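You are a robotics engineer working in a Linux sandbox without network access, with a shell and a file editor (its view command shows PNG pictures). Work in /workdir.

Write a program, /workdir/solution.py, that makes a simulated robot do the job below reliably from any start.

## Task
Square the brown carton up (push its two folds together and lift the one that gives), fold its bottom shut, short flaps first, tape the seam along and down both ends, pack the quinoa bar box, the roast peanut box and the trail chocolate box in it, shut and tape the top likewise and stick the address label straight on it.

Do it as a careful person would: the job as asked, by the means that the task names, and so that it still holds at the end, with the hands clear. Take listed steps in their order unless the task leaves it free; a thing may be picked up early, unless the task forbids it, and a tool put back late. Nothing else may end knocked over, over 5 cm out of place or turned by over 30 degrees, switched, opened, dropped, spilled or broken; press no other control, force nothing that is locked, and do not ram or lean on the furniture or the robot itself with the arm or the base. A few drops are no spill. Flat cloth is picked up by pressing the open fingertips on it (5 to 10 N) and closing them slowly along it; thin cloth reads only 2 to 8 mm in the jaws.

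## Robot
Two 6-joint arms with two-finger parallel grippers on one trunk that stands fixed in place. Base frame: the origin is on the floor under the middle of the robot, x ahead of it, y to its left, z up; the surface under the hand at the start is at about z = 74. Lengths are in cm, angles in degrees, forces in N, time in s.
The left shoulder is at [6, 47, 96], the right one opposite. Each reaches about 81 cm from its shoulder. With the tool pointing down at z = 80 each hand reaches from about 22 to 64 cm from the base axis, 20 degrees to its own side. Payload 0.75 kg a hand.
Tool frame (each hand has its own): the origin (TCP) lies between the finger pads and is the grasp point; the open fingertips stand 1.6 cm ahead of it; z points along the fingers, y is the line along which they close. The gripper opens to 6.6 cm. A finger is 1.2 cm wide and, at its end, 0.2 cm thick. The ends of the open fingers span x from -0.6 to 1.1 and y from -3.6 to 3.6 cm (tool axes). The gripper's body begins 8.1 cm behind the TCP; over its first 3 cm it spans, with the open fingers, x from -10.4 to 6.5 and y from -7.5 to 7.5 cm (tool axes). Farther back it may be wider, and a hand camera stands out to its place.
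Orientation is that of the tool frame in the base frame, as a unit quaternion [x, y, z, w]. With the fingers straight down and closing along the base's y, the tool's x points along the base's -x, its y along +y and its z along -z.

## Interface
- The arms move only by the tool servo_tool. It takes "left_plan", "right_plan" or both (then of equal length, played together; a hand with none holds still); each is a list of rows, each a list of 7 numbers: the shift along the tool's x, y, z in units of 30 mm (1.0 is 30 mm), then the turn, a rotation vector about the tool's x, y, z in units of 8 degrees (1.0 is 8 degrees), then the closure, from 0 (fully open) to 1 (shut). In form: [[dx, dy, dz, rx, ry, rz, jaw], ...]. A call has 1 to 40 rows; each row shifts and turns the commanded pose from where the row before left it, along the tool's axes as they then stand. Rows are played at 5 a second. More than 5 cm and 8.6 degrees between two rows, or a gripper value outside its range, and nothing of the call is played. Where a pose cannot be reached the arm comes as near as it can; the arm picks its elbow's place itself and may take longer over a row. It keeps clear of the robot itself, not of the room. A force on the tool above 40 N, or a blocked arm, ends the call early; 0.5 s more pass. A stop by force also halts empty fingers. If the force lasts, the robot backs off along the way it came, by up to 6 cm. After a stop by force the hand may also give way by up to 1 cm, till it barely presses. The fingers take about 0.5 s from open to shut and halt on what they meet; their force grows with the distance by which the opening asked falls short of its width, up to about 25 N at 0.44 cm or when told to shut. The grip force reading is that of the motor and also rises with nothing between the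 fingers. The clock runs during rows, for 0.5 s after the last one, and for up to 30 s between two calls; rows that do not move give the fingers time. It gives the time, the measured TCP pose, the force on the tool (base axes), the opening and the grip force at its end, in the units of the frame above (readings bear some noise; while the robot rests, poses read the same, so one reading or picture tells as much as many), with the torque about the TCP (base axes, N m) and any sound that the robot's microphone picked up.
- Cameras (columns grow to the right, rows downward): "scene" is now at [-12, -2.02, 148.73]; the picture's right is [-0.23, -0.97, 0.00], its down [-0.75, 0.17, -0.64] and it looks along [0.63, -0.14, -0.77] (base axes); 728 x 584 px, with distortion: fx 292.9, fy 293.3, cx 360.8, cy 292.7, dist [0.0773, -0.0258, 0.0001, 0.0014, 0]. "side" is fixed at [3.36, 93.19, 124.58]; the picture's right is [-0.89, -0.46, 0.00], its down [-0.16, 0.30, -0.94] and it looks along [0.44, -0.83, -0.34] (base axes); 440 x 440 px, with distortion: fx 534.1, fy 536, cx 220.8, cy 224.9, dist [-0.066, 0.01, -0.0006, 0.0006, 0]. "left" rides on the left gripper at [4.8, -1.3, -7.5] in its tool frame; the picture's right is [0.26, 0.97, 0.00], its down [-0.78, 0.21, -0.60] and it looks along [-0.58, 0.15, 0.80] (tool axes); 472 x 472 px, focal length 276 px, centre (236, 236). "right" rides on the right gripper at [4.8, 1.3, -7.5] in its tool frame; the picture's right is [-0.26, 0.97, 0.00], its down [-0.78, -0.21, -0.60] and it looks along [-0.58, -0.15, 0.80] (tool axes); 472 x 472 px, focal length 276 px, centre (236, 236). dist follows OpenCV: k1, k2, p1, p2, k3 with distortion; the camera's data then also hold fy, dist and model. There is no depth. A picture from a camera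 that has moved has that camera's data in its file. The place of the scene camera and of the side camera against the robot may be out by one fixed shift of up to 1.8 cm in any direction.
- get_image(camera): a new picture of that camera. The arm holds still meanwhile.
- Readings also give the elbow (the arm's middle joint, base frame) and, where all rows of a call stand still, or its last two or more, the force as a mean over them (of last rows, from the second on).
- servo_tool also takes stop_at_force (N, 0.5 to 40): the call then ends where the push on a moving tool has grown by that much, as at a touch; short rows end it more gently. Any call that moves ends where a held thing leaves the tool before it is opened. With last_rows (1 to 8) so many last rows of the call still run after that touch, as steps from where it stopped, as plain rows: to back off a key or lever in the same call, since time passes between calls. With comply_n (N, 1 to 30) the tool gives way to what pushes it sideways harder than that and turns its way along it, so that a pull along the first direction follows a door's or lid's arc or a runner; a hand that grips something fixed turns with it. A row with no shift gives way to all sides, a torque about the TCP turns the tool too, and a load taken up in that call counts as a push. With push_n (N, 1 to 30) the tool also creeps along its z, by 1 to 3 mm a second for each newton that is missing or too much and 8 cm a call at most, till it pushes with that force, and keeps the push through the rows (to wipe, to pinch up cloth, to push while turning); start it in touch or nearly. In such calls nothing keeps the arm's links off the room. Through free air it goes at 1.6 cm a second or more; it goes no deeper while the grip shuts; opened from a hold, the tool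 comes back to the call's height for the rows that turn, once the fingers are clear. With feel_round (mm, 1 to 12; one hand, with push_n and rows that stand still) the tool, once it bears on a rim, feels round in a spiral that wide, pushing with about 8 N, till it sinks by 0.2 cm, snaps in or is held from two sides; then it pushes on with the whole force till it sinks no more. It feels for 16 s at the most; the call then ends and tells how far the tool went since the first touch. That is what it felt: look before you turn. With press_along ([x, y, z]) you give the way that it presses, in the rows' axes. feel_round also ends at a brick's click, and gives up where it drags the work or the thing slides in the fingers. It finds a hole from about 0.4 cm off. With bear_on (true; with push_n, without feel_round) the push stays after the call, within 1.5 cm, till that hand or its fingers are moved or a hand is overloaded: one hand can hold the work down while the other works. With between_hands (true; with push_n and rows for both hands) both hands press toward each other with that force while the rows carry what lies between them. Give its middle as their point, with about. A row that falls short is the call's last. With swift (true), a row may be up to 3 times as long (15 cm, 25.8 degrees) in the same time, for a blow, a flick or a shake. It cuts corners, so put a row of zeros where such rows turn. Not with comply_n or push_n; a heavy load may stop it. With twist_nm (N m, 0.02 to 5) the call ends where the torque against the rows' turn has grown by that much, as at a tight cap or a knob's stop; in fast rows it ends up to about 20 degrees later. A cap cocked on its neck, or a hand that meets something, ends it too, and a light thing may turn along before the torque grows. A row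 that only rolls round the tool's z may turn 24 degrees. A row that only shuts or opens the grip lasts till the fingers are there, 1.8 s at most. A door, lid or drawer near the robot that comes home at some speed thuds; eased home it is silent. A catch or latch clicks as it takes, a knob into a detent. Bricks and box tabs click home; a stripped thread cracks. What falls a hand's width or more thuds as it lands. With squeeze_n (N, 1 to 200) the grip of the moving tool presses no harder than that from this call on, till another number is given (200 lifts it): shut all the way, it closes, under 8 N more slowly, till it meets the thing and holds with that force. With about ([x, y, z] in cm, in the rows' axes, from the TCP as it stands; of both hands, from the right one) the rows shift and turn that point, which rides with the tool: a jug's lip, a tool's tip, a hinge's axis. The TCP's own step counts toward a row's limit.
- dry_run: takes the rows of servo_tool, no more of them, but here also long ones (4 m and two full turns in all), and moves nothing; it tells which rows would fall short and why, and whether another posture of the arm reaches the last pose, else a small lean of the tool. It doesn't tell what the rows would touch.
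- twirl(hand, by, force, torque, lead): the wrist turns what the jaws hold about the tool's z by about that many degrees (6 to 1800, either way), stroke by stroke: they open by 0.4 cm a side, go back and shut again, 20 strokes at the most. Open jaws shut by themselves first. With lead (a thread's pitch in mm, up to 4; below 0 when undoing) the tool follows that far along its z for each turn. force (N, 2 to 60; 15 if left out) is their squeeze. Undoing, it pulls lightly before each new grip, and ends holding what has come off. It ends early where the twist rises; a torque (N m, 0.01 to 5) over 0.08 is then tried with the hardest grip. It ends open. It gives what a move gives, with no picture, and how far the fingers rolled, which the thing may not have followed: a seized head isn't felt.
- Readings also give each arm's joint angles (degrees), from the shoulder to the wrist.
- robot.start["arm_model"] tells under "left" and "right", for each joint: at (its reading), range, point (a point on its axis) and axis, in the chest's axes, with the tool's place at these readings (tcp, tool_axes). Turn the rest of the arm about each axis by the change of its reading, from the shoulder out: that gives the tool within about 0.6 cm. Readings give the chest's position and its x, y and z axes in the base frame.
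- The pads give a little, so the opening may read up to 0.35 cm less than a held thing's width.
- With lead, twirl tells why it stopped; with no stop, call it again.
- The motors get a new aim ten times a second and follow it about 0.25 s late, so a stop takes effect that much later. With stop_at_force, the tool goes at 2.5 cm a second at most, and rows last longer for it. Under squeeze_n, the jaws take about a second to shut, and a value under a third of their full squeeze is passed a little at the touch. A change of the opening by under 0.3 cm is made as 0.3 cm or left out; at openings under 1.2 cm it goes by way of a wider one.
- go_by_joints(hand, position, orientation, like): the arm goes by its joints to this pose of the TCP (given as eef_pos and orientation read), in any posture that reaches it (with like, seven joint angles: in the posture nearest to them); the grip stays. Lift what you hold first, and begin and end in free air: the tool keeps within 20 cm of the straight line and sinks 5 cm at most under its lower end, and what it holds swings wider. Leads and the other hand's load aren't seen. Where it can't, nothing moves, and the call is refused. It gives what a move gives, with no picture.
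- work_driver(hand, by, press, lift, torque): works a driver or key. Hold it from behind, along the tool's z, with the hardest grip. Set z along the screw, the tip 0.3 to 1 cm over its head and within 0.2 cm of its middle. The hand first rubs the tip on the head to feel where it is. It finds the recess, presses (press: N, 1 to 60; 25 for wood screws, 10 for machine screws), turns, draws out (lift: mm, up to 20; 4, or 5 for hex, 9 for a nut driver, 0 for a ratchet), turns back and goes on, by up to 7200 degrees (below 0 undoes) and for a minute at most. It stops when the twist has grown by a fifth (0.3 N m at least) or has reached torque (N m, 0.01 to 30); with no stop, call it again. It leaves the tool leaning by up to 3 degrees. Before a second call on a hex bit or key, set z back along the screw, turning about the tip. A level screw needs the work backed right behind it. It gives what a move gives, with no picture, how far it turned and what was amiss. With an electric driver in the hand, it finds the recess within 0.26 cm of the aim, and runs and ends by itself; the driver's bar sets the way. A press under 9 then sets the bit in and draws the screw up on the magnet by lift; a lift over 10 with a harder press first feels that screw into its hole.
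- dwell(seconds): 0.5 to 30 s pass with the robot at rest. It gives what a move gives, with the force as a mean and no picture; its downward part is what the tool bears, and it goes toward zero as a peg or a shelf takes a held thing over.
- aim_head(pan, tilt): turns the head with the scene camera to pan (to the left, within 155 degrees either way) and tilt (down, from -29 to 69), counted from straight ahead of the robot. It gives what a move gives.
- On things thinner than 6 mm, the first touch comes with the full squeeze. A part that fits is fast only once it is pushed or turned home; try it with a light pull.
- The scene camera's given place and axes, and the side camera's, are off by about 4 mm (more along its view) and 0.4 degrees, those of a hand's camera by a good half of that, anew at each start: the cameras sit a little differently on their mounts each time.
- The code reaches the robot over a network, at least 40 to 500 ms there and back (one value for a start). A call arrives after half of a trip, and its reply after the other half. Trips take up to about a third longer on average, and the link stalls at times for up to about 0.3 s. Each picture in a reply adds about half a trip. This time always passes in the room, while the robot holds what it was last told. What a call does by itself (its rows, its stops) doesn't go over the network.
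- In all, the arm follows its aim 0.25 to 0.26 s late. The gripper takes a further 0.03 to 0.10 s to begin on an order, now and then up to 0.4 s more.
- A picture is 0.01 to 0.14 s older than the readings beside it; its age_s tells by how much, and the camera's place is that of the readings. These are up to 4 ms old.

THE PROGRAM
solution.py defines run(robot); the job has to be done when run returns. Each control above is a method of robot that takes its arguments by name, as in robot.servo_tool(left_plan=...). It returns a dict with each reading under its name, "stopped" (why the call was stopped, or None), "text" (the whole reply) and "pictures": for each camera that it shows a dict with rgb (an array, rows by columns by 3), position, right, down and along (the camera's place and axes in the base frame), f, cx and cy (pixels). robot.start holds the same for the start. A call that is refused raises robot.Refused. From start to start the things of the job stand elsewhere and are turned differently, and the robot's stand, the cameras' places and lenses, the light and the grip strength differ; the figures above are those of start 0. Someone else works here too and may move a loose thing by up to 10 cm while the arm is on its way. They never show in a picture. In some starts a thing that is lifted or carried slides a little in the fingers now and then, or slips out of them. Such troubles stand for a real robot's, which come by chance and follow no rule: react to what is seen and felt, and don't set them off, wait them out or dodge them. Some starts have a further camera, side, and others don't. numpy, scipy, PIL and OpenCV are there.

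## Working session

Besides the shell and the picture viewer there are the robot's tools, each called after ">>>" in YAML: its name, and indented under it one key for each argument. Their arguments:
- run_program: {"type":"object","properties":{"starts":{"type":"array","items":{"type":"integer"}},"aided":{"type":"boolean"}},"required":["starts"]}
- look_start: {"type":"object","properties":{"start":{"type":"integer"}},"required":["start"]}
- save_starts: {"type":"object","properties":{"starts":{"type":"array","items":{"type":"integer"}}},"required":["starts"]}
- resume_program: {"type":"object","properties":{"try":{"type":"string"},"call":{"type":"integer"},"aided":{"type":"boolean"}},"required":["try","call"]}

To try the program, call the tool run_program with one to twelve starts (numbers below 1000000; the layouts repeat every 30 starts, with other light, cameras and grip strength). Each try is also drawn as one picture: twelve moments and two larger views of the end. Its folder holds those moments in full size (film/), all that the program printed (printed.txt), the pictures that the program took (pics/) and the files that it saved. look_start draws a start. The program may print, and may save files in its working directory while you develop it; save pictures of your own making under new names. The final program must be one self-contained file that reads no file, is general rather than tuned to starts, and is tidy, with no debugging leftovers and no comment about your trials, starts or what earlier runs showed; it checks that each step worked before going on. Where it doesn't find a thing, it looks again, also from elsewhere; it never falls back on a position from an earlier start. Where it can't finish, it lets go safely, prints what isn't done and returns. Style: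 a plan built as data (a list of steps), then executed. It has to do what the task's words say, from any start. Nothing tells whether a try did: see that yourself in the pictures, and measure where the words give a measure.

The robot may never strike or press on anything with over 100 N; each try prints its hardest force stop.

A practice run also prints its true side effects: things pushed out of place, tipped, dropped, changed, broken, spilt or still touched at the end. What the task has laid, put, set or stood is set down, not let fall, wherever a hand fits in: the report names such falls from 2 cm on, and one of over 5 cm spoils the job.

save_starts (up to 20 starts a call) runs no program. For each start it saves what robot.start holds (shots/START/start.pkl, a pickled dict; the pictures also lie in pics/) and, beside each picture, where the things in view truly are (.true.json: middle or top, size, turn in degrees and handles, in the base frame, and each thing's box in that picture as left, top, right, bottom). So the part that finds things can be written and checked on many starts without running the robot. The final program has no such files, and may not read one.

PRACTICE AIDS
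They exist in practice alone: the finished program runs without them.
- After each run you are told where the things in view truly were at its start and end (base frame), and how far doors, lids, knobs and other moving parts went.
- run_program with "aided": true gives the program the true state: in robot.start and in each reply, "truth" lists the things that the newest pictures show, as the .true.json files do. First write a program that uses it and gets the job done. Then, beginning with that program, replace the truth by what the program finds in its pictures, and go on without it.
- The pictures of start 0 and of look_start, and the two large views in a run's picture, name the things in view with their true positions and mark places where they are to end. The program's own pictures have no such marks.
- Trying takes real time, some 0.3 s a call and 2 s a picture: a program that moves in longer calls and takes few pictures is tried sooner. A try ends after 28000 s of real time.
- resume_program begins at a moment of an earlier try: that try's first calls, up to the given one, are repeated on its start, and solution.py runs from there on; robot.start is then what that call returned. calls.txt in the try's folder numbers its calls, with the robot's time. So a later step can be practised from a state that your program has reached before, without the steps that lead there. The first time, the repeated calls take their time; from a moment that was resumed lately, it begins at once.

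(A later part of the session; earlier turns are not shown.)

```bash
cd /workdir && cat src/35_room.py src/60_tape.py src/80_plan.py src/dev_pre.py src/dev_post.py; cat exp/diag.py; cat tmp/mk.py
```

```text
# ---------------------------------------------------------------- things and clearance

SQUARE = np.array([[-1, -1], [1, -1], [1, 1], [-1, 1]])


class Block(namedtuple("Block", "middle yaw size")):
    """An upright cuboid."""

    @property
    def axes(self):
        return turn(Z, self.yaw)

    def corners(self):
        signs = np.array([[x, y, z] for z in (-1, 1) for x, y in SQUARE])
        return self.middle + signs * self.size / 2 @ self.axes.T

    def panels(self):
        return self.corners()[[[4, 5, 6, 7], [0, 1, 5, 4], [1, 2, 6, 5], [2, 3, 7, 6], [3, 0, 4, 7]], :]

    def distance(self, points):
        out = abs((points - self.middle) @ self.axes) - self.size / 2
        return np.linalg.norm(out.clip(0), axis=-1) + out.max(-1).clip(None, 0)


TABLETOP = Block(vec(60, 0, TABLE - 5), 0, vec(200, 300, 10))
TRUNK = Block(vec(8.3, 0, 78.5), 0, vec(20, 120, 10))


def hand_points(pose):
    """Points on the skin of a hand: fingers, rail, both cameras and the wrist."""
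    points = [(0.2 + x * (0.6 + 0.2 * d), y * (pose.gap / 2 + 0.3 + 0.2 * d), TIP - d)
              for d in np.arange(0, 9.8, 0.8) for x in (-1, 0, 1) for y in (-1, 1)]
    for xs, ys, zs in (((-2, 2), np.linspace(-7.5, 7.5, 9), (-8.1, -11.1)), ((3.5, 6.5), (-3, 0, 3), (-7.2, -10)),
                       ((-6.5, -8.5, -10.4), (-2.2, 0, 2.2), (-8.1, -13)), ((-3, 3), (-3, 3), (-14, -17, -20, -23))):
        points += [(x, y, z) for x in xs for y in ys for z in zs]
    return pose.p + np.array(points) @ pose.axes.T


def clearance(poses, blocks):
    points = np.vstack([hand_points(pose) for pose in poses])
    return min(block.distance(points).min() for block in blocks)


def reach(side, poses):
    return min(margin(side, *pose[:2]) for pose in poses)


def shifted(pose, by, gap=None):
    return Pose(pose.p + by, pose.axes, pose.gap if gap is None else gap)


def backed(pose, by, gap=None):
    return shifted(pose, -by * pose.axes[:, 2], gap)


def disc(centre, radius):
    return np.array([centre + radius * heading(angle) for angle in range(0, 360, 15)])


RED, GREEN, BLUE = (358, 17, 0.22), (105, 42, 0.15), (218, 22, 0.35)
BOXES = {"roast peanut box": (vec(7.5, 5.2, 4.0), RED), "quinoa bar box": (vec(9.0, 4.8, 3.8), GREEN),
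         "trail chocolate box": (vec(10.0, 4.5, 3.0), BLUE)}
LABEL, FEEDER = vec(11.4, 7.6, 0), vec(11.8, 12, 7.5)

# The tape gun in its own axes: from the handle toward the roller, across, and along the roller.
GUN, GUN_GRIP, ROLLER, ROLLER_RADIUS = vec(30.7, 12.5, 5.8), vec(-4.3, -1.8, -1), vec(14.15, -5.05, 0), 1.2
HANDLE = Block(vec(-8.9, -1.75, 0), 0, vec(12.9, 2.2, 3)).corners()
HUB = disc(vec(3.45, 0.87, 2.5), 3.6)
ROLL = np.r_[disc(vec(3.45, 0.87, 2.4), 5.5), disc(vec(3.45, 0.87, -2.4), 5.5)]
BAND = np.array([(u, v, w) for u, v in ((10.3, -0.6), (13.2, -6), (14.2, -6.3), (15.3, -5.3)) for w in (-2.4, 2.4)])


def feeder_of(label):
    return Block(label.middle + label.axes @ vec(2.8, 0, -FEEDER[2] / 2), label.yaw, FEEDER)


LONG, WIDE, DEEP, FLAP, CARD = 22.0, 15.0, 10.0, 7.5, 0.35


class Carton(namedtuple("Carton", "middle axes wall flaps", defaults=(90, np.zeros(8)))):
    """The carton: its axes run along the seam, across the seam and toward the bottom.

    wall is the angle between its walls, 90 when square.  flaps are the angles by which the flaps are folded in:
    two long and two short ones at the bottom, then the same at the top.
    """

    @property
    def lying(self):
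        return abs(self.axes[2, 1]) > 0.7

    @property
    def upper(self):
        """Which of the flaps are uppermost."""
        return np.repeat([self.axes[2, 2] > 0.7, self.axes[2, 2] < -0.7], 4)

    @property
    def seam(self):
        """The middle of the upper rim and the direction of the seam."""
        return self.middle + Z * DEEP / 2, wrap(yaw_of(self.axes[:, 0]) - 130, 180) + 130

    def block(self):
        yaw = yaw_of(self.axes[:, int(abs(self.axes[2, 0]) > 0.7)])
        corners = self.panels().reshape(-1, 3) @ turn(Z, yaw)
        return Block(turn(Z, yaw) @ (corners.min(0) + corners.max(0)) / 2, yaw, np.ptp(corners, axis=0))

    def holds(self, pose):
        return Pose(self.middle + self.axes @ pose.p, self.axes @ pose.axes, pose.gap, self.axes @ pose.push)

    def panels(self):
        """The corners of the outer faces of its walls and flaps."""
        long, short = X * LONG / 2, heading(self.wall) * WIDE / 2
        halves, middles = np.array([long, -long, short, -short] * 2), np.array([-short, short, long, -long] * 2)
        out, up = unit(np.cross(halves, Z)), np.repeat([Z, -Z], 4, 0)
        angles = np.reshape(self.flaps, (8, 1))
        along, normals = up * cos(angles) - out * sin(angles), out * cos(angles) + up * sin(angles)
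        centres = np.r_[middles[:4] + out[:4] * CARD, middles + up * DEEP / 2 + along * FLAP / 2 + normals * CARD]
        spans = np.stack([np.r_[halves[:4] + 0.2 * unit(halves[:4]), halves - 0.1 * unit(halves)],
                          np.r_[up[:4] * DEEP / 2, along * FLAP / 2]], 1)
        return self.middle + (centres[:, None] + SQUARE @ spans) @ self.axes.T

    def resting(self, place, lift=0.0):
        """The carton moved onto the table at a place."""
        lowest = self._replace(middle=np.zeros(3)).panels()[..., 2].min()
        return self._replace(middle=at_height(place, TABLE + lift - lowest))

    def way_to(self, place, axes):
        """Stations from here to another place and turn, clear of the table."""
        spin = turn_of(axes @ self.axes.T)
        way = [self._replace(axes=turn(spin, t) @ self.axes).resting(self.middle + (place - self.middle) * t, 1.5)
               for t in np.linspace(0, 1, 9)]
        return [self, *way, way[-1].resting(place)]


class TapeRun:
    """One run of the tape gun: up the far wall, along the seam and down the near wall."""

    def __init__(self, job, depth):
        self.job, self.body, self.arm, self.depth = job, job.body, job.right, depth
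        self.trim = 0.0     # sideways correction that has proved to lay tape

    def roll(self, along, up, lean, facing=0, force=0.0):
        """The hand's pose with the roller on a spot of the seam's line and the gun leaning toward its way."""
        rim, yaw = self.job.carton.seam
        way, side = heading(yaw), heading(yaw + 90)
        normal, ahead = Z * cos(facing) + way * sin(facing), -Z * cos(lean) - way * sin(lean)
        axes = np.column_stack([ahead, np.cross(side, ahead), side]) @ self.job.gun_hold.T
        roller = rim + way * along + side * self.trim + Z * (CARD + up) + normal * ROLLER_RADIUS
        return Pose(roller - axes @ self.arm.lever, axes, 0.0, -normal * force)

    def go(self, *spots, step=0.5):
        self.body.go(self.arm, *[self.roll(*spot) for spot in spots], step=step, swing=4, free=False)

    def steer(self, *spots):
        self.body.insist({self.arm: [self.roll(*spot) for spot in spots]}, normal=Z, step=0.5, swing=4)

    def gauge(self):
        """See how the gun sits in the hand and where the carton stands; tells whether the gun showed clearly."""
        job, hand, view = self.job, self.arm.pose, self.job.look()
        axes = hand.axes @ job.gun_hold
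        middle, axes, clarity = fit_held_gun(view, hand.p + hand.axes @ self.arm.lever - axes @ ROLLER, axes)
        if clarity > 5.5:
            job.gun_hold, self.arm.lever = hand.axes.T @ axes, hand.axes.T @ (middle + axes @ ROLLER - hand.p)
        job.glance(view)
        return clarity > 3

    def tries(self, spots, least=1):
        """Gives the force for a stroke over and over, harder and to either side, till the tape is heard to unroll."""
        first, trim = len(self.body.sounds), self.trim
        for aside, force in ((0, 12), (0, 14), (-0.9, 15), (0.9, 15)):
            self.trim = trim + aside
            yield force
            if " ".join(self.body.sounds[first:]).count("rip") >= min(least, len(self.job.bare.intersection(spots))):
                return
        self.trim = trim

    def along_top(self, *stations):
        def spot(along, up=0.0, force=0.0):
            return along, up, np.interp(along, [-10, -3, 4, 9, 11], [0, 8, 20, 36, 42]), 0, force

        for start, stop in zip(stations, stations[1:]):
            for again, force in enumerate(self.tries(np.flatnonzero(abs(TAPE_SPOTS[:, 0] - stop) < 0.95))):
                if again:
                    back = max(start - 1, -10.4)
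                    self.go(spot(stop), spot(stop, 0.8))
                    self.steer(*[spot(back, 0.8)] * 2)
                    self.gauge()
                    self.go(spot(back, 0.8), spot(back), spot(back, 0, force))
                self.steer(spot(stop + 0.5 * bool(again) * (stop < 10), 0, force))

    def far_half(self):
        lean = next((lean for lean in (-25, -12) if reach("right", [self.roll(-END - 2.5, up, lean, -90) for up in (3, -5)]) > 4), 0)
        above = (-END - 2.5, 3, lean, -90)
        self.body.go(self.arm, *self.arm.through(inverse("right", *self.roll(*above)[:2])))
        for force in self.tries((0, 1), 2):
            self.go(above, step=1.0)
            if not self.gauge():
                raise Trouble("the tape gun has shifted in the hand")
            self.go(above, (-END - 2, -self.depth, lean, -90), step=1.5)
            self.go((-END, -self.depth, lean, -90), (-END, -self.depth, lean, -90, 5))
            self.go(*[(-END, up, lean, -90, force + 2) for up in (-self.depth, 0)], (-END, -0.5, lean, -90), step=0.3)
        self.go((-END - 0.3, 1.8, lean / 2, -90))
        for force in self.tries((2,)):
            self.steer(*[(-10.4, 0.8, 0)] * 2)
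            self.gauge()
            self.steer(*[(-10.4, 0.8, 0)] * 2)
            self.go((-10.4, 0, 0), (-10.4, 0, 0, 0, force))
        self.along_top(-10.4, -7.9, -5.4, -2.9)

    def near_half(self):
        self.gauge()
        self.along_top(-2.9, -0.2, 2.5, 5.2, 7.9, 10.6)
        self.go((END - 0.5, 0, 44, 0, 4), (END + 1.2, 0, 50))
        self.steer(*[(END + 0.8, 0.2, 56, 90)] * 2)
        for force in self.tries((14, 15), 2):
            self.go((END + 0.5, -1, 62, 90))
            self.body.relax()
            self.go((END, -1, 62, 90))
            self.go(*[(END, up, 62, 90, force + 2) for up in (-1, -0.6, -2.5, -self.depth, -3.1)])
        self.go((END, -3.1, 48, 90, 10), (END + 0.4, -3.3, 34, 90, 9), (END + 0.4, -3.3, 40, 90))      # the blade cuts
        self.go((END + 3, -3.3, 36, 90), (END + 3, 6, 25, 90), (0, 8, 10), step=1.5)


# ---------------------------------------------------------------- the plan

def plan():
    """The steps: what each achieves, and its actions.  An action checks its result, and a step that fails is begun again."""
    quinoa, peanut, chocolate = "quinoa bar box", "roast peanut box", "trail chocolate box"
    turn_for_tape = [(Job.swing, "taping", 136)]
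    return [
        ("line up the cameras with the arms", [(Job.calibrate,)]),
        ("find the things", [(Job.take_stock,)]),
        *[(f"move the {name} out of the way", [(Job.set_aside, name, place)]) for place, name in enumerate((peanut, quinoa, chocolate))],
        ("square the carton up", [(Job.draw_flat,), (Job.open_flat,), (Job.square_up,)]),
        ("stand it bottom up", [(Job.stand_up,)]),
        ("fold the bottom's short flaps", [(Job.swing, "standing", 90), (Job.fold_short,)]),
        ("turn it for taping the bottom", turn_for_tape),
        ("fold the bottom's long flaps", [(Job.fold_long,)]),
        ("tape the bottom", [(Job.tape, 3.8), (Job.check_tape,)]),
        ("turn the carton over", [(Job.turn_over,)]),
        ("spread the top flaps", [(Job.bend, (0, -18, -10), (0, -72, -41))]),
        *[(f"pack the {name}", [(Job.pack, name, along, floor)])
          for name, along, floor in ((quinoa, 2.75, 0.7), (peanut, -2.85, 0.7), (chocolate, 0, 4.5))],
        ("raise the top flaps", [(Job.bend, (-10, -10, -10), (-41, 22, -3))]),
        ("fold the top's short flaps", [(Job.swing, "folding", 93), (Job.fold_short,)]),
        ("turn it for taping the top", turn_for_tape),
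        ("fold the top's long flaps", [(Job.fold_long,)]),
        ("tape the top", [(Job.tape, 3.0), (Job.check_tape,)]),
        ("stick the address label on", [(Job.stick_label,)]),
    ]


def carry_out(job, actions):
    """Try a step up to four times; gives None once it has worked, else the last trouble."""
    troubles, last = (Trouble, job.robot.Refused), None
    for job.attempt in range(4):
        try:
            for action, *arguments in actions:
                action(job, *arguments)
            return None
        except troubles as trouble:
            last = trouble
        for _ in range(3):
            with suppress(*troubles):
                job.retreat()
                break
    return last


def run(robot):
    job, steps = Job(robot), plan()
    for number, (_, actions) in enumerate(steps):
        trouble = carry_out(job, actions)
        if trouble is not None:
            print(f"Stopped because {trouble}.  Not done: {'; '.join(what for what, _ in steps[number:])}.")
            return
    print("The carton is packed, taped and labelled.")

# ---------------------------------------------------------------- DEV
import sys, pickle, base64, traceback, zlib
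np.set_printoptions(precision=1, suppress=True, linewidth=170)
class Proxy:
    def __init__(s, r, n=0):
        s.r, s.n, s.start, s.Refused, s.T, s.log, s.views, s.snaps, s.fresh, s.step = r, n, r.start, r.Refused, {}, [], [], {}, {}, ''
        s.note(r.start)
    def note(s, r):
        s.fresh = {t['name'].replace('brown carton ', ''): t for t in r.get('truth', [])}; s.T.update(s.fresh)
    def __getattr__(s, k):
        def f(**kw):
            s.n += 1; r = getattr(s.r, k)(**kw); s.note(r)
            if k != 'get_image':
                s.log.append(dict(n=s.n, k=k, aim={a.side: a.aim for a in s.arms}, goal={a.side: tuple(a.goal) for a in s.arms}, r={a: b for a, b in r.items() if a not in ('pictures', 'truth')}))
                x = [l for l in r.get('text', '').split('\n') if l and not l.startswith(('left', 'right', 'chest', 'head', 'time', 'stop', 'truth'))]
                x = [l for l in x if not l.startswith('heard')]
                if x: print('   #%d' % s.n, ' '.join(x)[:200])
            return r
        return f
    def save(s): pickle.dump(dict(log=s.log, views=s.views, snaps=s.snaps), open('log.pkl', 'wb'))

_look = Job.look
def look(s, arm=None, tag=''):
    v = _look(s, arm); r = s.robot; name = '%03d%s%s.png' % (r.n, 's' if arm is None else arm.side[0], tag)
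    cv2.imwrite(name, v.rgb[:, :, ::-1])
    r.views.append(dict(name=name, step=r.step, origin=v.origin, axes=v.axes, matrix=v.matrix, dist=v.dist, truth=r.fresh, side=arm and arm.side, lever=s.right.lever,
                        q={a.side: a.q + a.zero for a in s.body.arms}, gap={a.side: a.opening for a in s.body.arms}, world=plain(s.__dict__)))
    return v
Job.look = look
def plain(d):
    f = lambda v: (type(v).__name__, *map(f, v)) if hasattr(v, '_fields') else {k: f(x) for k, x in v.items()} if isinstance(v, dict) else [f(x) for x in v] if isinstance(v, list) else v.copy() if isinstance(v, np.ndarray) else v
    return {k: f(v) for k, v in d.items() if k not in ('robot', 'body', 'left', 'right', 'put_back')}
def unplain(d):
    f = lambda v: globals()[v[0]](*map(f, v[1:])) if isinstance(v, tuple) and v and isinstance(v[0], str) and v[0][0].isupper() else {k: f(x) for k, x in v.items()} if isinstance(v, dict) else [f(x) for x in v] if isinstance(v, list) else v
    return {k: f(v) for k, v in d.items()}
def snap(s, name):
    r = s.robot; r.snaps[name] = dict(n=r.n, job=plain(s.__dict__), arms=[plain(a.__dict__) for a in s.body.arms], T=dict(r.T), reading=r.log[-1]['r'] if r.log else SNAP and SNAP['reading'])
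NOTES = open('notes.txt', 'w')
def say(*a): print('#%d' % JOB.robot.n, *a, file=NOTES, flush=True)
def arms(s): return ' '.join('%s lag%s F%s' % (a.side[0].upper(), a.lag, a.force.round()) for a in s.body.arms)
def truth(s):
    F = s.robot.fresh; c = F.get('brown carton')
    return '' if not c else ' '.join(map(str, ['T', c['centre'], c['yaw'], c['tilt'], *['%s%s=%.0f' % (k[0], k.split()[1][0], v['now']) for k, v in F.items() if 'now' in v and abs(v['now']) > 2.5 and k != 'back wall']]))
def hook(cls, name, after=None, before=None):
    old = globals()[name] if cls is None else getattr(cls, name)
    def new(*a, **k):
        if before: before(*a, **k)
        r = old(*a, **k)
        if after: after(r, *a)
        return r
    new.__name__ = name
    globals().__setitem__(name, new) if cls is None else setattr(cls, name, new)
def roller(job):
    rim, yaw = job.carton.seam; a = job.right; P = a.pose; o = 'roller %s' % ((P.p + P.axes @ a.lever - rim - Z * CARD) @ turn(Z, yaw)); g = job.robot.fresh.get('red tape gun')
    if g:
        m = vec(*g['centre']); d = m - g['handles'][0]; w = unit(np.cross(d, -P.axes[:, 1])); u = turn(w, -10.55) @ unit(d)
        o += ' true %s' % ((m + 14.15 * u - 5.05 * np.cross(w, u) - rim - Z * CARD) @ turn(Z, yaw))
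    return o
HEARD = [0]
def rolled(_, run, *spots):
    if PICS > 1: JOB.look(None, 'roll')
    S = run.body.sounds; say('  ', tuple(round(float(x), 1) for x in spots[-1]), run.trim or '', roller(JOB), run.arm.force.round(), run.arm.opening, ' '.join(x for x in S[HEARD[0]:] if x)); HEARD[0] = len(S)
PICS = 0
hook(None, 'fit_carton', lambda r, *a: say('carton', r[0].middle, 'yaw %.0f wall %.0f q %.2f' % (r[0].block().yaw, r[0].wall, r[1]), r[0].flaps[r[0].upper].round(), truth(JOB)))
hook(None, 'fit_held_gun', lambda r, v, m, A: say('   gauge', (r[0] + r[1] @ ROLLER - m - A @ ROLLER) @ A, 'q %.0f' % r[2]))
hook(None, 'taped', lambda r, *a: say('taped', r.astype(int)))
hook(None, 'solve_errors', lambda r, *a: say('cal', r[1:]))
hook(TapeRun, 'go', rolled); hook(TapeRun, 'steer', rolled)
hook(Body, 'wait', None, lambda *a: (PICS and JOB.look(None, 'hold'), say('  hold', arms(JOB), truth(JOB))))
_init = Trouble.__init__
def tinit(s, m): _init(s, m); say('TROUBLE', m, [(f.name, f.line[:60]) for f in traceback.extract_stack()[-5:-2]], arms(JOB)); print('#%d' % JOB.robot.n, JOB.robot.step, 'TROUBLE', m[:150]); 'FAKE' in globals() or JOB.look(None, 'trouble')
Trouble.__init__ = tinit
def steps(job, first=0, last=99):
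    for k, (what, actions) in list(enumerate(plan()))[first:last + 1]:
        snap(job, str(k)); job.robot.step = '%d %s' % (k, actions[-1][0].__name__); say('--', k, what)
        t = carry_out(job, actions)
        if t is not None: print('GAVE UP', what, t); return False
    return True
def run(robot):
    global JOB
    if SNAP: robot.start = {**SNAP['reading'], **robot.start}
    r = Proxy(robot, SNAP['n'] if SNAP else 0); JOB = job = Job(r); r.arms = job.body.arms
    if SNAP:
        job.__dict__.update(unplain(SNAP['job'])); r.T = {**SNAP['T'], **r.T}
        for a, d in zip(job.body.arms, SNAP['arms']): a.__dict__.update(unplain(d))
    try:
        dev(job)
    except Exception:
        tb = traceback.extract_tb(sys.exc_info()[2]); print('>> #%d' % r.n, repr(sys.exc_info()[1]), [(f.name, f.lineno) for f in tb[3:]], tb[-1].line[:150])
    snap(job, 'end'); r.save(); print('end at call', r.n, r.step)
PICS = 2
def dev(job):
    steps(job, int(FROM) if SNAP else 0)
# mk.py exp [run snapshot]: development build -> solution.py, then the kinematic check
import sys,pickle,glob,base64,zlib,subprocess
src=''.join(open(f).read() for f in sorted(glob.glob('src/[0-8]*.py')))+open('src/dev_pre.py').read()
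if len(sys.argv)>3:
    S=pickle.load(open(f'runs/{sys.argv[2]}/log.pkl','rb'))['snaps'][sys.argv[3]]; print('resume',sys.argv[2],'call',S['n'])
    src+=f'SNAP=pickle.loads(zlib.decompress(base64.b64decode({base64.b64encode(zlib.compress(pickle.dumps(S)))!r})))\n'
    src+=f'FROM={sys.argv[-1]!r}\n'
else: src+='SNAP=None\n'
open('solution.py','w').write(src+open('src/dev_post.py').read()+open(f'exp/{sys.argv[1]}.py').read())
```

```bash
cd /workdir && cat src/40_see.py src/30_cal.py; grep -n "def fold" -A48 src_068/50_job.py | head -90
```

```text
# ---------------------------------------------------------------- fitting models to pictures

def sample(image, pixels):
    if not pixels.size:
        return np.zeros(pixels.shape[:-1] + image.shape[2:])
    flat = pixels.reshape(-1, pixels.shape[-2], 2).astype(np.float32)
    return cv2.remap(image, flat, None, cv2.INTER_LINEAR).reshape(pixels.shape[:-1] + image.shape[2:])


def blur(image, sigma):
    return cv2.GaussianBlur(image.astype(np.float32), (0, 0), sigma)


def ramp(value, width):
    return np.clip(value / width + 0.5, 0, 1)


def climb(score, x, steps, halvings=3):
    """The nearest summit of a score, sought one coordinate at a time."""
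    best = score(x)
    for scale in 0.5 ** np.arange(halvings + 1):
        for _ in range(8):
            before = best
            for step in np.diag(steps)[np.flatnonzero(steps)] * scale:
                for trial in (x + step, x - step):
                    if (value := score(trial)) > best:
                        best, x = value, trial
                        break
            if best == before:
                break
    return best, x


def edge_field(rgb):
    """Each pixel's edge, as two harmonics of its direction; dense texture counts for little."""
    light = np.log(blur(rgb, 0.6) + 12)
    light = np.dstack([light.mean(2), 2 * (light[..., 0] - light[..., 1]), light[..., 1] - light[..., 2]])
    slope = cv2.Scharr(light, -1, 1, 0) + 1j * cv2.Scharr(light, -1, 0, 1)
    tensor = ((slope / 32) ** 2).sum(2) + 1e-12
    strength, direction = np.sqrt(abs(tensor)), tensor / abs(tensor)
    strength = strength / (blur(strength, 1.5) + 0.02)
    return np.dstack([part(strength * direction ** k) for k in (1, 2) for part in (np.real, np.imag)])


def visible_edges(view, panels):
    """Points on the edges of parallelograms that the view can see, and the harmonics of each point's edge.

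    A panel that is seen edge-on counts for less, since its edges fall together.
    """
    sides = np.roll(panels, -1, 1) - panels
    shares = (np.arange(8) + 0.5)[:, None] / 8
    points = (panels[:, :, None] + sides[:, :, None] * shares).reshape(-1, 3)
    steps = np.repeat(sides.reshape(-1, 3), len(shares), 0) / len(shares)
    to_local = np.linalg.inv(np.stack([sides[:, 0], sides[:, 1], unit(np.cross(sides[:, 0], sides[:, 1]))], 1))
    ends, eye = (points - panels[:, :1]) @ to_local, (view.origin - panels[:, :1]) @ to_local
    hits = ends + (eye - ends) * (ends[..., 2:] / (ends[..., 2:] - eye[..., 2:]))
    hidden = ((ends[..., 2] * np.sign(eye[..., 2]) < -0.45) & (abs(hits[..., :2] - 0.5) < 0.5).all(2)).any(0)
    seen = ~hidden & view.holds(points)
    facing = abs(eye[:, 0, 2]) / np.linalg.norm(view.origin - panels[:, 0], axis=1)
    points, steps = points[seen], (steps * np.repeat(np.interp(facing, [0, 0.2], [0.3, 1]), 4 * len(shares))[:, None])[seen]
    across = (view.project(points + steps / 2) - view.project(points - steps / 2)) @ [1j, -1]
    direction = (across / abs(across)) ** 2
    return points, np.stack([part(abs(across) * direction ** k) / 2 for k in (1, 2) for part in (np.real, np.imag)], 1)


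def edge_score(view, field, panels, doubt):
    points, harmonics = visible_edges(view, panels)
    return (sample(field, view.project(points)) * harmonics).sum() - doubt * 2 * np.hypot(*harmonics.T[:2]).sum()


def fit_carton(view, guesses, radius, turns):
    """The carton that best explains the view's edges, sought round some guesses; and the share of its edges seen."""
    field = edge_field(view.rgb)
    coarse, fine = 2.5 * (blur(field, 2) - blur(field, 7)), 1.4 * (blur(field, 0.8) - blur(field, 5))
    shifts = np.array([(x, y, 0) for x, y in product(np.arange(-radius, radius + 1), repeat=2) if np.hypot(x, y) <= radius])
    leads = []
    for guess, angle in product(guesses, turns):
        guess = guess._replace(axes=turn(Z, angle) @ guess.axes).resting(guess.middle)
        points, harmonics = visible_edges(view, guess.panels())
        scores = (sample(coarse, view.project(points + shifts[:, None])) * harmonics).sum((1, 2))
        leads.append((scores.max() - 0.3 * np.hypot(*harmonics.T[:2]).sum(), guess.resting(guess.middle + shifts[scores.argmax()])))

    def refine(lead):
        def carton(x):
            return Carton(None, turn(Z, x[2]) @ lead.axes, x[3], x[4:]).resting(x)

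        def score(x, scale=fine):
            surprise = abs(x[3] - lead.wall) * (not lead.lying) + np.minimum(abs(x[4:] - lead.flaps), 60).sum() / 8
            return edge_score(view, scale, carton(x).panels(), 0.2) - surprise - 1e3 * (x[3] < 1)

        loose = lead.upper & (lead.flaps < 90)
        steps = np.r_[0.4, 0.4, 2, 2, 0 * loose]
        x = climb(partial(score, scale=coarse), np.r_[lead.middle[:2], 0, lead.wall, lead.flaps], steps, 0)[1]
        for _ in range(2):
            x = climb(score, x, steps / 2, 1)[1]
            x = max((x + angle * np.r_[lead.axes[:2, 0] * pivot * sin(1), 0, 1, np.zeros(8)]
                     for pivot in (-WIDE / 2, WIDE / 2) for angle in range(-14, 15)), key=score)
            for k in 4 + np.flatnonzero(loose):
                x = max((np.r_[x[:k], angle, x[k + 1:]] for angle in (x[k], *range(-72, 91, 3))), key=score)
        best, x = climb(score, x, np.r_[steps[:4] / 2, 2 * loose], 2)
        return best, carton(x)

    best, found = max((refine(lead) for _, lead in sorted(leads, key=lambda lead: -lead[0])[:3]), key=lambda fit: fit[0])
    return found, 0.2 / (1 - best / edge_score(view, fine, found.panels(), 0))


def colours(rgb):
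    """Hue, saturation and brightness."""
    return cv2.split(cv2.cvtColor(blur(rgb, 0.5) / 255, cv2.COLOR_RGB2HSV))


def tinted(rgb, tint):
    """How surely each pixel has a tint, given as hue, spread of the hue and least saturation."""
    hue, saturation, brightness = colours(rgb)
    return ramp(tint[1] - abs(wrap(hue - tint[0])), 5) * ramp(saturation - tint[2], 0.1) * ramp(saturation * brightness - 0.11, 0.04)


def patches(view, mask, height, count=4):
    """Where the largest patches of a mask lie, if they are at a given height."""
    _, _, stats, centres = cv2.connectedComponentsWithStats(mask.astype(np.uint8))
    largest = [k for k in 1 + np.argsort(-stats[1:, 4])[:count] if stats[k, 4] > 25]
    return [view.on_plane(centres[k], height)[0] for k in largest]


def within(view, block):
    """Mask of the pixels that look into a block."""
    mask = np.zeros(view.rgb.shape[:2], np.uint8)
    return cv2.fillConvexPoly(mask, cv2.convexHull(view.project(block.corners()).astype(np.int32)), 1) > 0


def cover(view, sums, points):
    """The integral of an image over the outline of a convex body, in square cm; sums is the image summed along its rows."""
    a = cv2.convexHull(view.project(points).astype(np.float32))[:, 0]
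    b, top, height = np.roll(a, -1, 0), a[:, 1].min(), np.ptp(a[:, 1])
    rows = top + height * (np.arange(40) + 0.5) / 40
    shares = (rows[:, None] - a[:, 1]) / (b[:, 1] - a[:, 1] + 1e-9)
    columns, crossed = (a[:, 0] + shares * (b - a)[:, 0] - 0.5).clip(0, sums.shape[1] - 1), abs(shares - 0.5) <= 0.5
    left, right = np.where(crossed, columns, np.inf).min(1), np.where(crossed, columns, 0).max(1)
    pixel = (points.mean(0) - view.origin) @ view.axes[:, 2] / view.matrix[0, 0]
    return (sample(sums, np.c_[right, rows]) - sample(sums, np.c_[left, rows])).mean() * height * pixel ** 2


def best_fit(score, guesses, step=0.8):
    """The best block that can be had by sliding and turning one of the guesses, with its score."""
    def refine(guess):
        def moved(x):
            return guess._replace(middle=guess.middle + guess.axes @ at_height(x, 0), yaw=guess.yaw + x[2])

        best, x = climb(lambda x: score(moved(x)), np.zeros(3), step * vec(1, 1, 8), 4)
        return best, moved(x)

    return max(map(refine, sorted(guesses, key=score)[-8:]), key=lambda fit: fit[0], default=(0.0, None))


def find_corner(view):
    """The table's near left corner, where its pale top ends."""
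    xs, ys = np.arange(20, 62, 0.25), np.arange(-10, 50, 0.25)
    pale = sample(blur(view.rgb[..., 2], 0.8), view.project(np.stack(np.meshgrid(xs, ys, TABLE, indexing="ij"), -1)[:, :, 0]))
    front = np.median(np.gradient(pale, axis=0)[:90, :110], 1).argmax()
    return vec(xs[front], ys[100 + np.median(np.gradient(pale, axis=1)[front + 4:, 100:], 0).argmin()], TABLE)


def edge_length(view, spot):
    """Gives a function that tells how many cm of some panels' edges are seen, for things about as far away as a spot."""
    pixel, field = np.linalg.norm(spot - view.origin) / view.matrix[0, 0], edge_field(view.rgb)
    sigma = max(0.2 / pixel, 1)
    field = blur(field, sigma) - blur(field, 6 * sigma)
    return lambda panels: pixel * edge_score(view, field, panels, 0.1 / sigma)


def fit_box(view, name, region):
    """A small box, found by its colour within a region of the picture; None if it is not there."""
    size, tint = BOXES[name]
    colour, (_, saturation, brightness) = tinted(view.rgb, tint) * region, colours(view.rgb)
    glare = ramp(0.2 - saturation, 0.08) * ramp(brightness - 0.6, 0.1) * region
    spots = patches(view, colour > 0.5, TABLE + 2)
    if not spots:
        return None
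    sums, edges = np.cumsum(np.maximum(2 * colour, 1.3 * glare) - 1, 1), edge_length(view, spots[0])
    guesses = [Block(at_height(spot + ahead * unit(spot - view.origin), TABLE + size[way][2] / 2), yaw, size[way])
               for spot, ahead, way, yaw in product(spots, (0, 3), ([0, 1, 2], [0, 2, 1], [1, 2, 0]), range(0, 180, 20))]
    best, box = best_fit(lambda box: cover(view, sums, box.corners()) + 2 * edges(box.panels()) - 5 * (box.size[2] > size[2]), guesses)
    return box if best > 25 and cover(view, np.cumsum(colour, 1), box.corners()) > 4 else None


def fit_label(view, region):
    """The white label on its dark feeder, or None."""
    _, saturation, brightness = colours(view.rgb)
    white, dark = ramp(0.2 - saturation, 0.06) * ramp(brightness - 0.65, 0.1), ramp(0.55 - brightness, 0.1)
    spots = patches(view, (blur(white, 2) > 0.5) & region, TABLE + FEEDER[2], 6)
    if not spots:
        return None
    whites, darks, edges = np.cumsum(white - 0.5, 1), np.cumsum(dark, 1), edge_length(view, spots[0])

    def score(label):
        corners = label.corners()
        border = cover(view, darks, feeder_of(label).corners()) - cover(view, darks, corners)
        return cover(view, whites, corners) + border / 8 + 2 * edges(corners[None, 4:])

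    best, label = best_fit(score, [Block(spot - back * heading(yaw), yaw, LABEL) for spot, back, yaw in product(spots, (0, 2), range(-60, 61, 10))])
    return label if best > 42 else None


def fit_gun(view, region):
    """The tape gun lying on the table with its red hub up, or None."""
    red = tinted(view.rgb, RED) * region
    sums = np.cumsum(red - 0.5, 1)
    guesses = [Block(at_height(spot - turn(Z, yaw) @ HUB.mean(0), TABLE + GUN[2] / 2), yaw, GUN)
               for spot in patches(view, red > 0.5, TABLE + GUN[2]) for yaw in range(-180, 180, 8)]
    best, gun = best_fit(lambda gun: sum(cover(view, sums, gun.middle + part @ gun.axes.T) for part in (HUB, HANDLE)), guesses, 0.4)
    return gun if best > 24 else None


def fit_held_gun(view, middle, axes):
    """Where the gun truly is in the hand, near where it is thought to be: its middle, its axes and how well it was seen."""
    _, saturation, brightness = colours(view.rgb)
    known = np.maximum(ramp(brightness - 0.55, 0.1), ramp(saturation - 0.4, 0.1) * ramp(brightness - 0.15, 0.05)).astype(np.float32)
    red = tinted(view.rgb, RED)

    def contrast(image, sigma):
        return np.cumsum(known * (image - blur(image * known, sigma) / (blur(known, sigma) + 1e-3)), 1)

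    def placed(x):
        turned = axes @ turn(np.r_[0, x[3:]])
        return middle + axes @ (GUN_GRIP + x[:3]) - turned @ GUN_GRIP, turned

    def score(x):
        place, turned = placed(x)
        return sum(cover(view, sums, place + part @ turned.T) for part, sums in parts) - ((x / vec(1.5, 0.6, 0.6, 12, 4)) ** 2).sum()

    x = np.zeros(5)
    for sigma, step in ((9, 1.0), (3, 0.25)):
        vivid, reds = contrast(2 * saturation.clip(0.3), sigma), contrast(red, sigma)
        parts = (ROLL, vivid), (BAND, 2 * vivid), (HUB, reds)
        x = max((x + vec(0, 0, 0, pivot * step, 0) for pivot in range(-9, 19, 3)), key=score)
        best, x = climb(score, x, step * vec(0.6, 0.6, 0.6, 2, 2), 3)
    return *placed(x), best


def taped(view, spots, across):
    """Whether tape lies at each of some spots on the seam's line: it differs in colour from the card on both sides."""
    saturation = colours(view.rgb)[1]
    card_left, left, right, card_right = sample(saturation, view.project(spots + vec(-4, -1.3, 1.3, 4)[:, None, None] * across))
    return abs(left + right - card_left - card_right) > 0.18


def printed_on(view, patch):
    """Whether a flat patch shows black print."""
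    grid = np.array([(x, y, 0) for x, y in product(np.linspace(-0.35, 0.35, 24), repeat=2)])
    red = sample(blur(view.rgb[..., 0], 0.5), view.project(patch.middle + grid * patch.size @ patch.axes.T))
    return np.percentile(red, 8) < 0.87 * np.percentile(red, 85)

# ---------------------------------------------------------------- cameras

class View:
    """A picture with its camera's pose."""

    def __init__(self, picture, arm=None):
        self.rgb, self.arm, self.q = picture["rgb"], arm, None if arm is None else arm.q
        self.matrix = np.array([[picture["f"], 0, picture["cx"] - 0.5],
                                [0, picture.get("fy", picture["f"]), picture["cy"] - 0.5], [0, 0, 1]])
        self.dist = np.array(picture.get("dist", [0] * 5), float)
        axes = np.column_stack([picture[k] for k in ("right", "down", "along")])
        self.given = np.array(picture["position"], float), Rotation.from_matrix(axes).as_matrix()
        self.origin, self.axes = self.given

    def correct(self, mount, zero=None):
        """Set the true pose from the errors of the camera's mount and of the joints that carry it."""
        origin, axes = self.given
        origin, axes = origin + axes @ mount[:3], axes @ turn(mount[3:])
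        if self.arm is not None:
            (p0, axes0), (p1, axes1) = forward(self.arm.side, self.q), forward(self.arm.side, self.q + zero)
            origin, axes = p1 + axes1 @ axes0.T @ (origin - p0), axes1 @ axes0.T @ axes
        self.origin, self.axes = origin, axes
        return self

    def project(self, points):
        local = (np.asarray(points, float) - self.origin) @ self.axes
        x, y = np.moveaxis(local[..., :2] / np.maximum(local[..., 2:], 0.3), -1, 0).clip(-2.0, 2.0)
        k1, k2, p1, p2, _ = self.dist
        r = np.minimum(x * x + y * y, 2.6)
        gain = 1 + k1 * r + k2 * r * r
        bent = np.stack([x * gain + 2 * p1 * x * y + p2 * (r + 2 * x * x),
                         y * gain + 2 * p2 * x * y + p1 * (r + 2 * y * y)], -1)
        return bent * np.diag(self.matrix)[:2] + self.matrix[:2, 2]

    def holds(self, points):
        pixels = self.project(points)
        return (pixels > 2).all(-1) & (pixels < np.subtract(self.rgb.shape[1::-1], 3)).all(-1)

    def sights(self, pixels):
        """Unit rays through pixels, in the camera's axes."""
        flat = cv2.undistortPoints(np.asarray(pixels, float).reshape(-1, 1, 2), self.matrix, self.dist)[:, 0]
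        return unit(np.c_[flat, np.ones(len(flat))])

    def on_plane(self, pixels, z):
        rays = self.sights(pixels) @ self.axes.T
        return self.origin + rays * (z - self.origin[2]) / rays[:, 2:]


def match_views(views):
    """Pairs of rays from two views that see the same spot: view numbers and rays in camera axes."""
    sift, matcher, found, pairs = cv2.SIFT_create(2000, contrastThreshold=0.015), cv2.BFMatcher(), [], []
    for view in views:
        spots, looks = sift.detectAndCompute(cv2.cvtColor(view.rgb, cv2.COLOR_RGB2GRAY), None)
        found.append((view.sights([np.subtract(spot.pt, 0.25) for spot in spots]), looks))
    for i, j in zip(*np.triu_indices(len(views), 1)):
        best = matcher.knnMatch(found[i][1], found[j][1], k=2)
        good = np.array([(m.queryIdx, m.trainIdx) for m, n in best if m.distance < 0.75 * n.distance], int)
        if len(good) < 12:
            continue
        a, b = found[i][0][good[:, 0]], found[j][0][good[:, 1]]
        plane = unit(np.cross(views[j].origin - views[i].origin, a @ views[i].axes.T))
        keep = (abs((plane * (b @ views[j].axes.T)).sum(1)) < 0.16) & (np.linalg.norm(a - b, axis=1) > 0.02)
        a, b = a[keep], b[keep]
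        if len(a) < 12:
            continue
        keep = cv2.findEssentialMat(a[:, :2] / a[:, 2:], b[:, :2] / b[:, 2:], np.eye(3), cv2.RANSAC, 0.999, 0.004)[1]
        if keep is not None and keep.sum() >= 10:
            keep = np.flatnonzero(keep)
            keep = keep[::len(keep) // 100 + 1]
            pairs.append(np.c_[np.tile([i, j], (len(keep), 1)), a[keep], b[keep]])
    if not pairs:
        raise Trouble("the cameras see nothing in common")
    pairs = np.vstack(pairs)
    return pairs[:, 0].astype(int), pairs[:, 1].astype(int), pairs[:, 2:5], pairs[:, 5:]


def solve_errors(views):
    """Joint zeros and camera mounts that make all views agree: rows for left, right and the scene camera."""
    first, second, a, b = match_views(views)
    joints, mount = [0.6, 0.6, 0.6, 2.0, 2.0, 2.0], [0.2, 0.2, 0.35, 0.2, 0.2, 0.2]
    spread = np.array([mount + joints, mount + joints, [1.2, 1.2, 1.2, 0.4, 0.4, 0.4] + [1e-6] * 6])

    def misses(x):
        errors = x.reshape(3, 12) * spread
        for view in views:
            row = errors[2 if view.arm is None else int(view.arm.side == "right")]
            view.correct(row[:6], row[6:])
        origins, axes = np.array([v.origin for v in views]), np.array([v.axes for v in views])
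        base = unit(origins[second] - origins[first])
        u, v = np.einsum("kij,kj->ki", axes[first], a), np.einsum("kij,kj->ki", axes[second], b)
        nu, nv = np.cross(base, u), np.cross(base, v)
        return 280 * (nu * v).sum(1) / np.sqrt((nu * nu).sum(1) + (nv * nv).sum(1) + 1e-4)

    x = np.zeros(36)
    for scale in (20, 6, 2, 0.8, 0.5):
        weight = 0.6 / (1 + (misses(x) / scale) ** 2)
        x = least_squares(lambda y: np.r_[misses(y) * weight, y], x, max_nfev=4).x
    return x.reshape(3, 12) * spread, int((abs(misses(x)) < 0.7).sum()), len(a)

387:    def fold(self, short):
388-        """Break the creases of two opposite flaps, each against the other hand, then hold both folded till they set."""
389-        body, left, right = self.body, self.left, self.right
390-        rim, yaw = self.standing()
391-        presses = {arm: flap_press(arm.side, rim, yaw, short) for arm in body.arms}
392-
393-        def paths(stages):
394-            return {arm: [presses[arm](*stage) for stage in way] for arm, way in stages.items()}
395-
396-        body.move({arm: self.route(arm, presses[arm](0, 0, 3)) for arm in body.arms})
397-        broken, rest, last = (110, 60, 145) if short else (50, 22, 90)
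398-        angles = range(10, broken + 1, 10)
399-        for folding, backing, lean, radius in ((right, left, 0, 3.0), (left, right, *((0, -0.8) if short else (28, 3.2)))):
400-            body.move(paths({folding: [(0, 0, 2), (0, 0, 2), (0, 0)],
401-                             backing: [(0, 0, 2), (lean, 0, 2, radius), (lean, 0, 0, radius)]}), step=0.8)
402-            body.insist(paths({folding: [(angle,) for angle in angles],
403-                               backing: [(lean, max(cos(angle), 0) / cos(lean), 0, radius) for angle in angles]}), step=0.8)
404-            stat(self, 'down')
405-            body.wait(10 if short else 3)
406-            body.relax()
407-            body.move(paths({folding: [(broken - 12, 0.4), (rest, 0), (rest, 0, 2)],
408-                             backing: [(lean, 0.2, 0, radius), (lean, 0, 0, radius), (lean, 0, 2, radius)]}), step=0.8, free=False)
409-            stat(self, 'let', 0)
410-        body.move(paths({left: [(rest, 0, 2)] * 3 + [(rest, 0)], right: [(0, 0, 2.5), (rest / 2, 0, 2), (rest, 0, 2), (rest, 0)]}), step=0.8)
411-        shutting = paths({arm: [(angle, min(1, (angle - rest) / 25)) for angle in np.linspace(rest, last, 9)[1:]] for arm in body.arms})
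412-        if short:
413-            body.insist(shutting, step=0.8)
414-            leaving = [(last - back, 0) for back in range(10, 51, 10)] + [(last - 55, 0, 2)]
415-        else:
416-            body.move(shutting, step=0.8, free=False)
417-            body.move(paths({arm: [(last, 1.3)] for arm in body.arms}), free=False)
418-            leaving = [(last, 0), (last, 0, 2), (last, 0, 3.5, 1.5)]
419-        stat(self, 'both')
420-        body.wait(12)
421-        body.relax()
422-        body.move(paths({arm: leaving for arm in body.arms}), step=0.8, free=False)
423-        self.withdraw(); stat(self, 'folded', 0)
424-
425-    # ------------------------------------------------------------ taping
426-
427-    def gun_grip(self):
428-        gun = self.things["gun"]
429-        return Pose(at_height(gun.middle + gun.axes @ vec(-4.3, -1.8, 0), 75.9),
430-                    frame(heading(gun.yaw, 52), y=-gun.axes[:, 1]), OPEN)
431-
432-    def gun_lift(self):
433-        """Joint angles with the gun just above its place, and high above it."""
434-        low = shifted(self.gun_grip(), 2.5 * Z)
435-        q = inverse("right", *low[:2])
```

```bash
cd /workdir && cat tmp/lib.py tmp/tile.py tmp/fall.sh; ls runs | tail -20; ls runs/069_start0 | head -100 | tr '\n' ' '
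```

```text
import pickle,glob,sys,os,numpy as np,cv2
np.set_printoptions(precision=1,suppress=True,linewidth=200)
exec(''.join(open(f).read() for f in sorted(glob.glob('/workdir/src/[0-8]*.py'))))
def load(run): return pickle.load(open(f'/workdir/runs/{run}/log.pkl','rb'))
def view(run,v):
    w=View.__new__(View); w.rgb=cv2.imread(f'/workdir/runs/{run}/'+v['name'])[:,:,::-1].copy(); w.arm=None
    w.matrix,w.dist,w.origin,w.axes=v['matrix'],v['dist'],v['origin'],v['axes']; w.meta=v; return w
def named(run,name): return view(run,next(v for v in load(run)['views'] if v['name'].startswith(name)))
import json
STARTS=sorted(int(s) for s in os.listdir('/workdir/shots'))
def shot(s,cam='scene'):
    r=pickle.load(open(f'/workdir/shots/{s}/start.pkl','rb')); T={t['name']:t for f in glob.glob(f'/workdir/shots/{s}/pics/*.true.json') for t in json.load(open(f))['things']}
    return View(r['pictures'][cam]),T
def blk(t): return Block(vec(*t['centre']),t['yaw'],vec(*t['size']))
def sheet(ims,cols,out='/workdir/tmp/t.png'):
    ims=list(ims); ims+=[0*ims[0]]*(-len(ims)%cols); cv2.imwrite(out,np.vstack([np.hstack(ims[k:k+cols]) for k in range(0,len(ims),cols)])[:,:,::-1])
def crop(w,p,hw,hh,s,pts=(),text=''):
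    c=w.project(p).round(); M=np.array([[s,0,-(c[0]-hw)*s],[0,s,-(c[1]-hh)*s]],float); im=cv2.warpAffine(w.rgb,M,(int(2*hw*s),int(2*hh*s)),flags=cv2.INTER_CUBIC)
    for q in (w.project(pts) if len(pts) else ()): cv2.circle(im,tuple((M@np.r_[q,1]).round().astype(int).tolist()),1,(0,255,255),-1)
    cv2.putText(im,str(text),(2,12),0,0.45,(0,0,0),3); cv2.putText(im,str(text),(2,12),0,0.45,(255,255,0),1); return im
import cv2,sys,numpy as np,os
# usage: tile.py out cols scale file[:rot][@x0,y0,x1,y1] ...
out,cols,sc=sys.argv[1],int(sys.argv[2]),float(sys.argv[3]); ims=[]
for a in sys.argv[4:]:
    crop=None; rot=0
    if '@' in a: a,c=a.split('@'); crop=[int(x) for x in c.split(',')]
    if ':' in a: a,r=a.split(':'); rot=int(r)
    im=cv2.imread(a)
    if im is None: print('missing',a); continue
    if crop: im=im[crop[1]:crop[3],crop[0]:crop[2]]
    im=np.ascontiguousarray(np.rot90(im,rot//90))
    im=cv2.resize(im,None,fx=sc,fy=sc,interpolation=cv2.INTER_CUBIC if sc>1 else cv2.INTER_AREA)
    cv2.putText(im,os.path.basename(a)[:-4],(3,14),0,0.5,(0,0,0),3); cv2.putText(im,os.path.basename(a)[:-4],(3,14),0,0.5,(0,255,255),1)
    ims.append(im)
H=max(i.shape[0] for i in ims); W=max(i.shape[1] for i in ims)
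rows=(len(ims)+cols-1)//cols; g=np.zeros((H*rows,W*cols,3),np.uint8)
for k,im in enumerate(ims): g[k//cols*H:k//cols*H+im.shape[0],k%cols*W:k%cols*W+im.shape[1]]=im
cv2.imwrite(out,g); print(g.shape)
export OMP_NUM_THREADS=1; for s in ${@:-0 1 2 3 4 5 6 7 8 9 10 11}; do echo $s; done | xargs -P2 -I{} sh -c 'echo "{}: $(python3 tmp/fake.py {} 2>&1 | cut -c1-400 | tail -4)"'
051_start3
052_start3
053_start3
054_start3
055_start3
056_start3
057_start3
058_start0
058_start1
058_start7
059_start0
060_start0
061_start0
062_start0
063_start0
064_start0
065_start0
066_start0
067_start0
069_start0
003s.png 005l.png 006r.png 008l.png 009r.png 011l.png 012r.png 014l.png 015r.png 017l.png 018r.png 020l.png 021r.png 023l.png 024r.png 026l.png 027r.png 029s.png 030s.png 031s.png 032s.png 033s.png 034s.png 035s.png 036s.png 038l.png 047s.png 048s.png 050l.png 059s.png 060s.png 067s.png 069l.png 078s.png 079s.png 088s.png 097s.png 098s.png 101strouble.png 107s.png 108s.png 113shold.png 118s.png 122shold.png 126shold.png 130s.png 131s.png 138s.png 139s.png 140s.png 154shold.png 169shold.png 181shold.png 185s.png 186s.png 194s.png 195s.png 210shold.png 214s.png 215strouble.png 221s.png 236shold.png 240s.png 241strouble.png 247s.png 262shold.png 266s.png 267s.png 270strouble.png 276s.png 277strouble.png 283s.png 284strouble.png 289s.png 290strouble.png calls.txt film film.png log.pkl notes.txt pics printed.txt solution.py 
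```

```bash
cd /workdir && cat tmp/lag.py; python3 tmp/tile.py tmp/t.png 3 1.6 runs/069_start0/{195s,210shold,214s,236shold,262shold,101strouble}.png@220,170,520,420
```

```text
# lag.py run from to side
import pickle,numpy as np,sys
np.set_printoptions(precision=1,suppress=True,linewidth=200)
G={}; exec(open('src/10_geo.py').read(),G)
D=pickle.load(open(f'runs/{sys.argv[1]}/log.pkl','rb')); L=D['log']; Z={a['side']:a['zero'] for a in D['snaps']['end']['arms']}
for e in L:
    if int(sys.argv[2])<=e['n']<=int(sys.argv[3]):
        r=e['r']; o=[]
        for h in sys.argv[4:]:
            q=np.delete(r[h+'_joint angles'],2)+Z[h]; p,A=G['forward'](h,q); g=e['goal'][h]; tip=p+1.6*A[:,2]
            o+=[h[0].upper(),tip,'lag',g[0]+1.6*g[1][:,2]-tip,'push',g[3],'F',np.array(r[h+'_force']).round(),q.round()]
        print(e['n'],r['time_s'],*o,r['stopped'] or '',r.get('heard') or '')
(800, 1440, 3)
```

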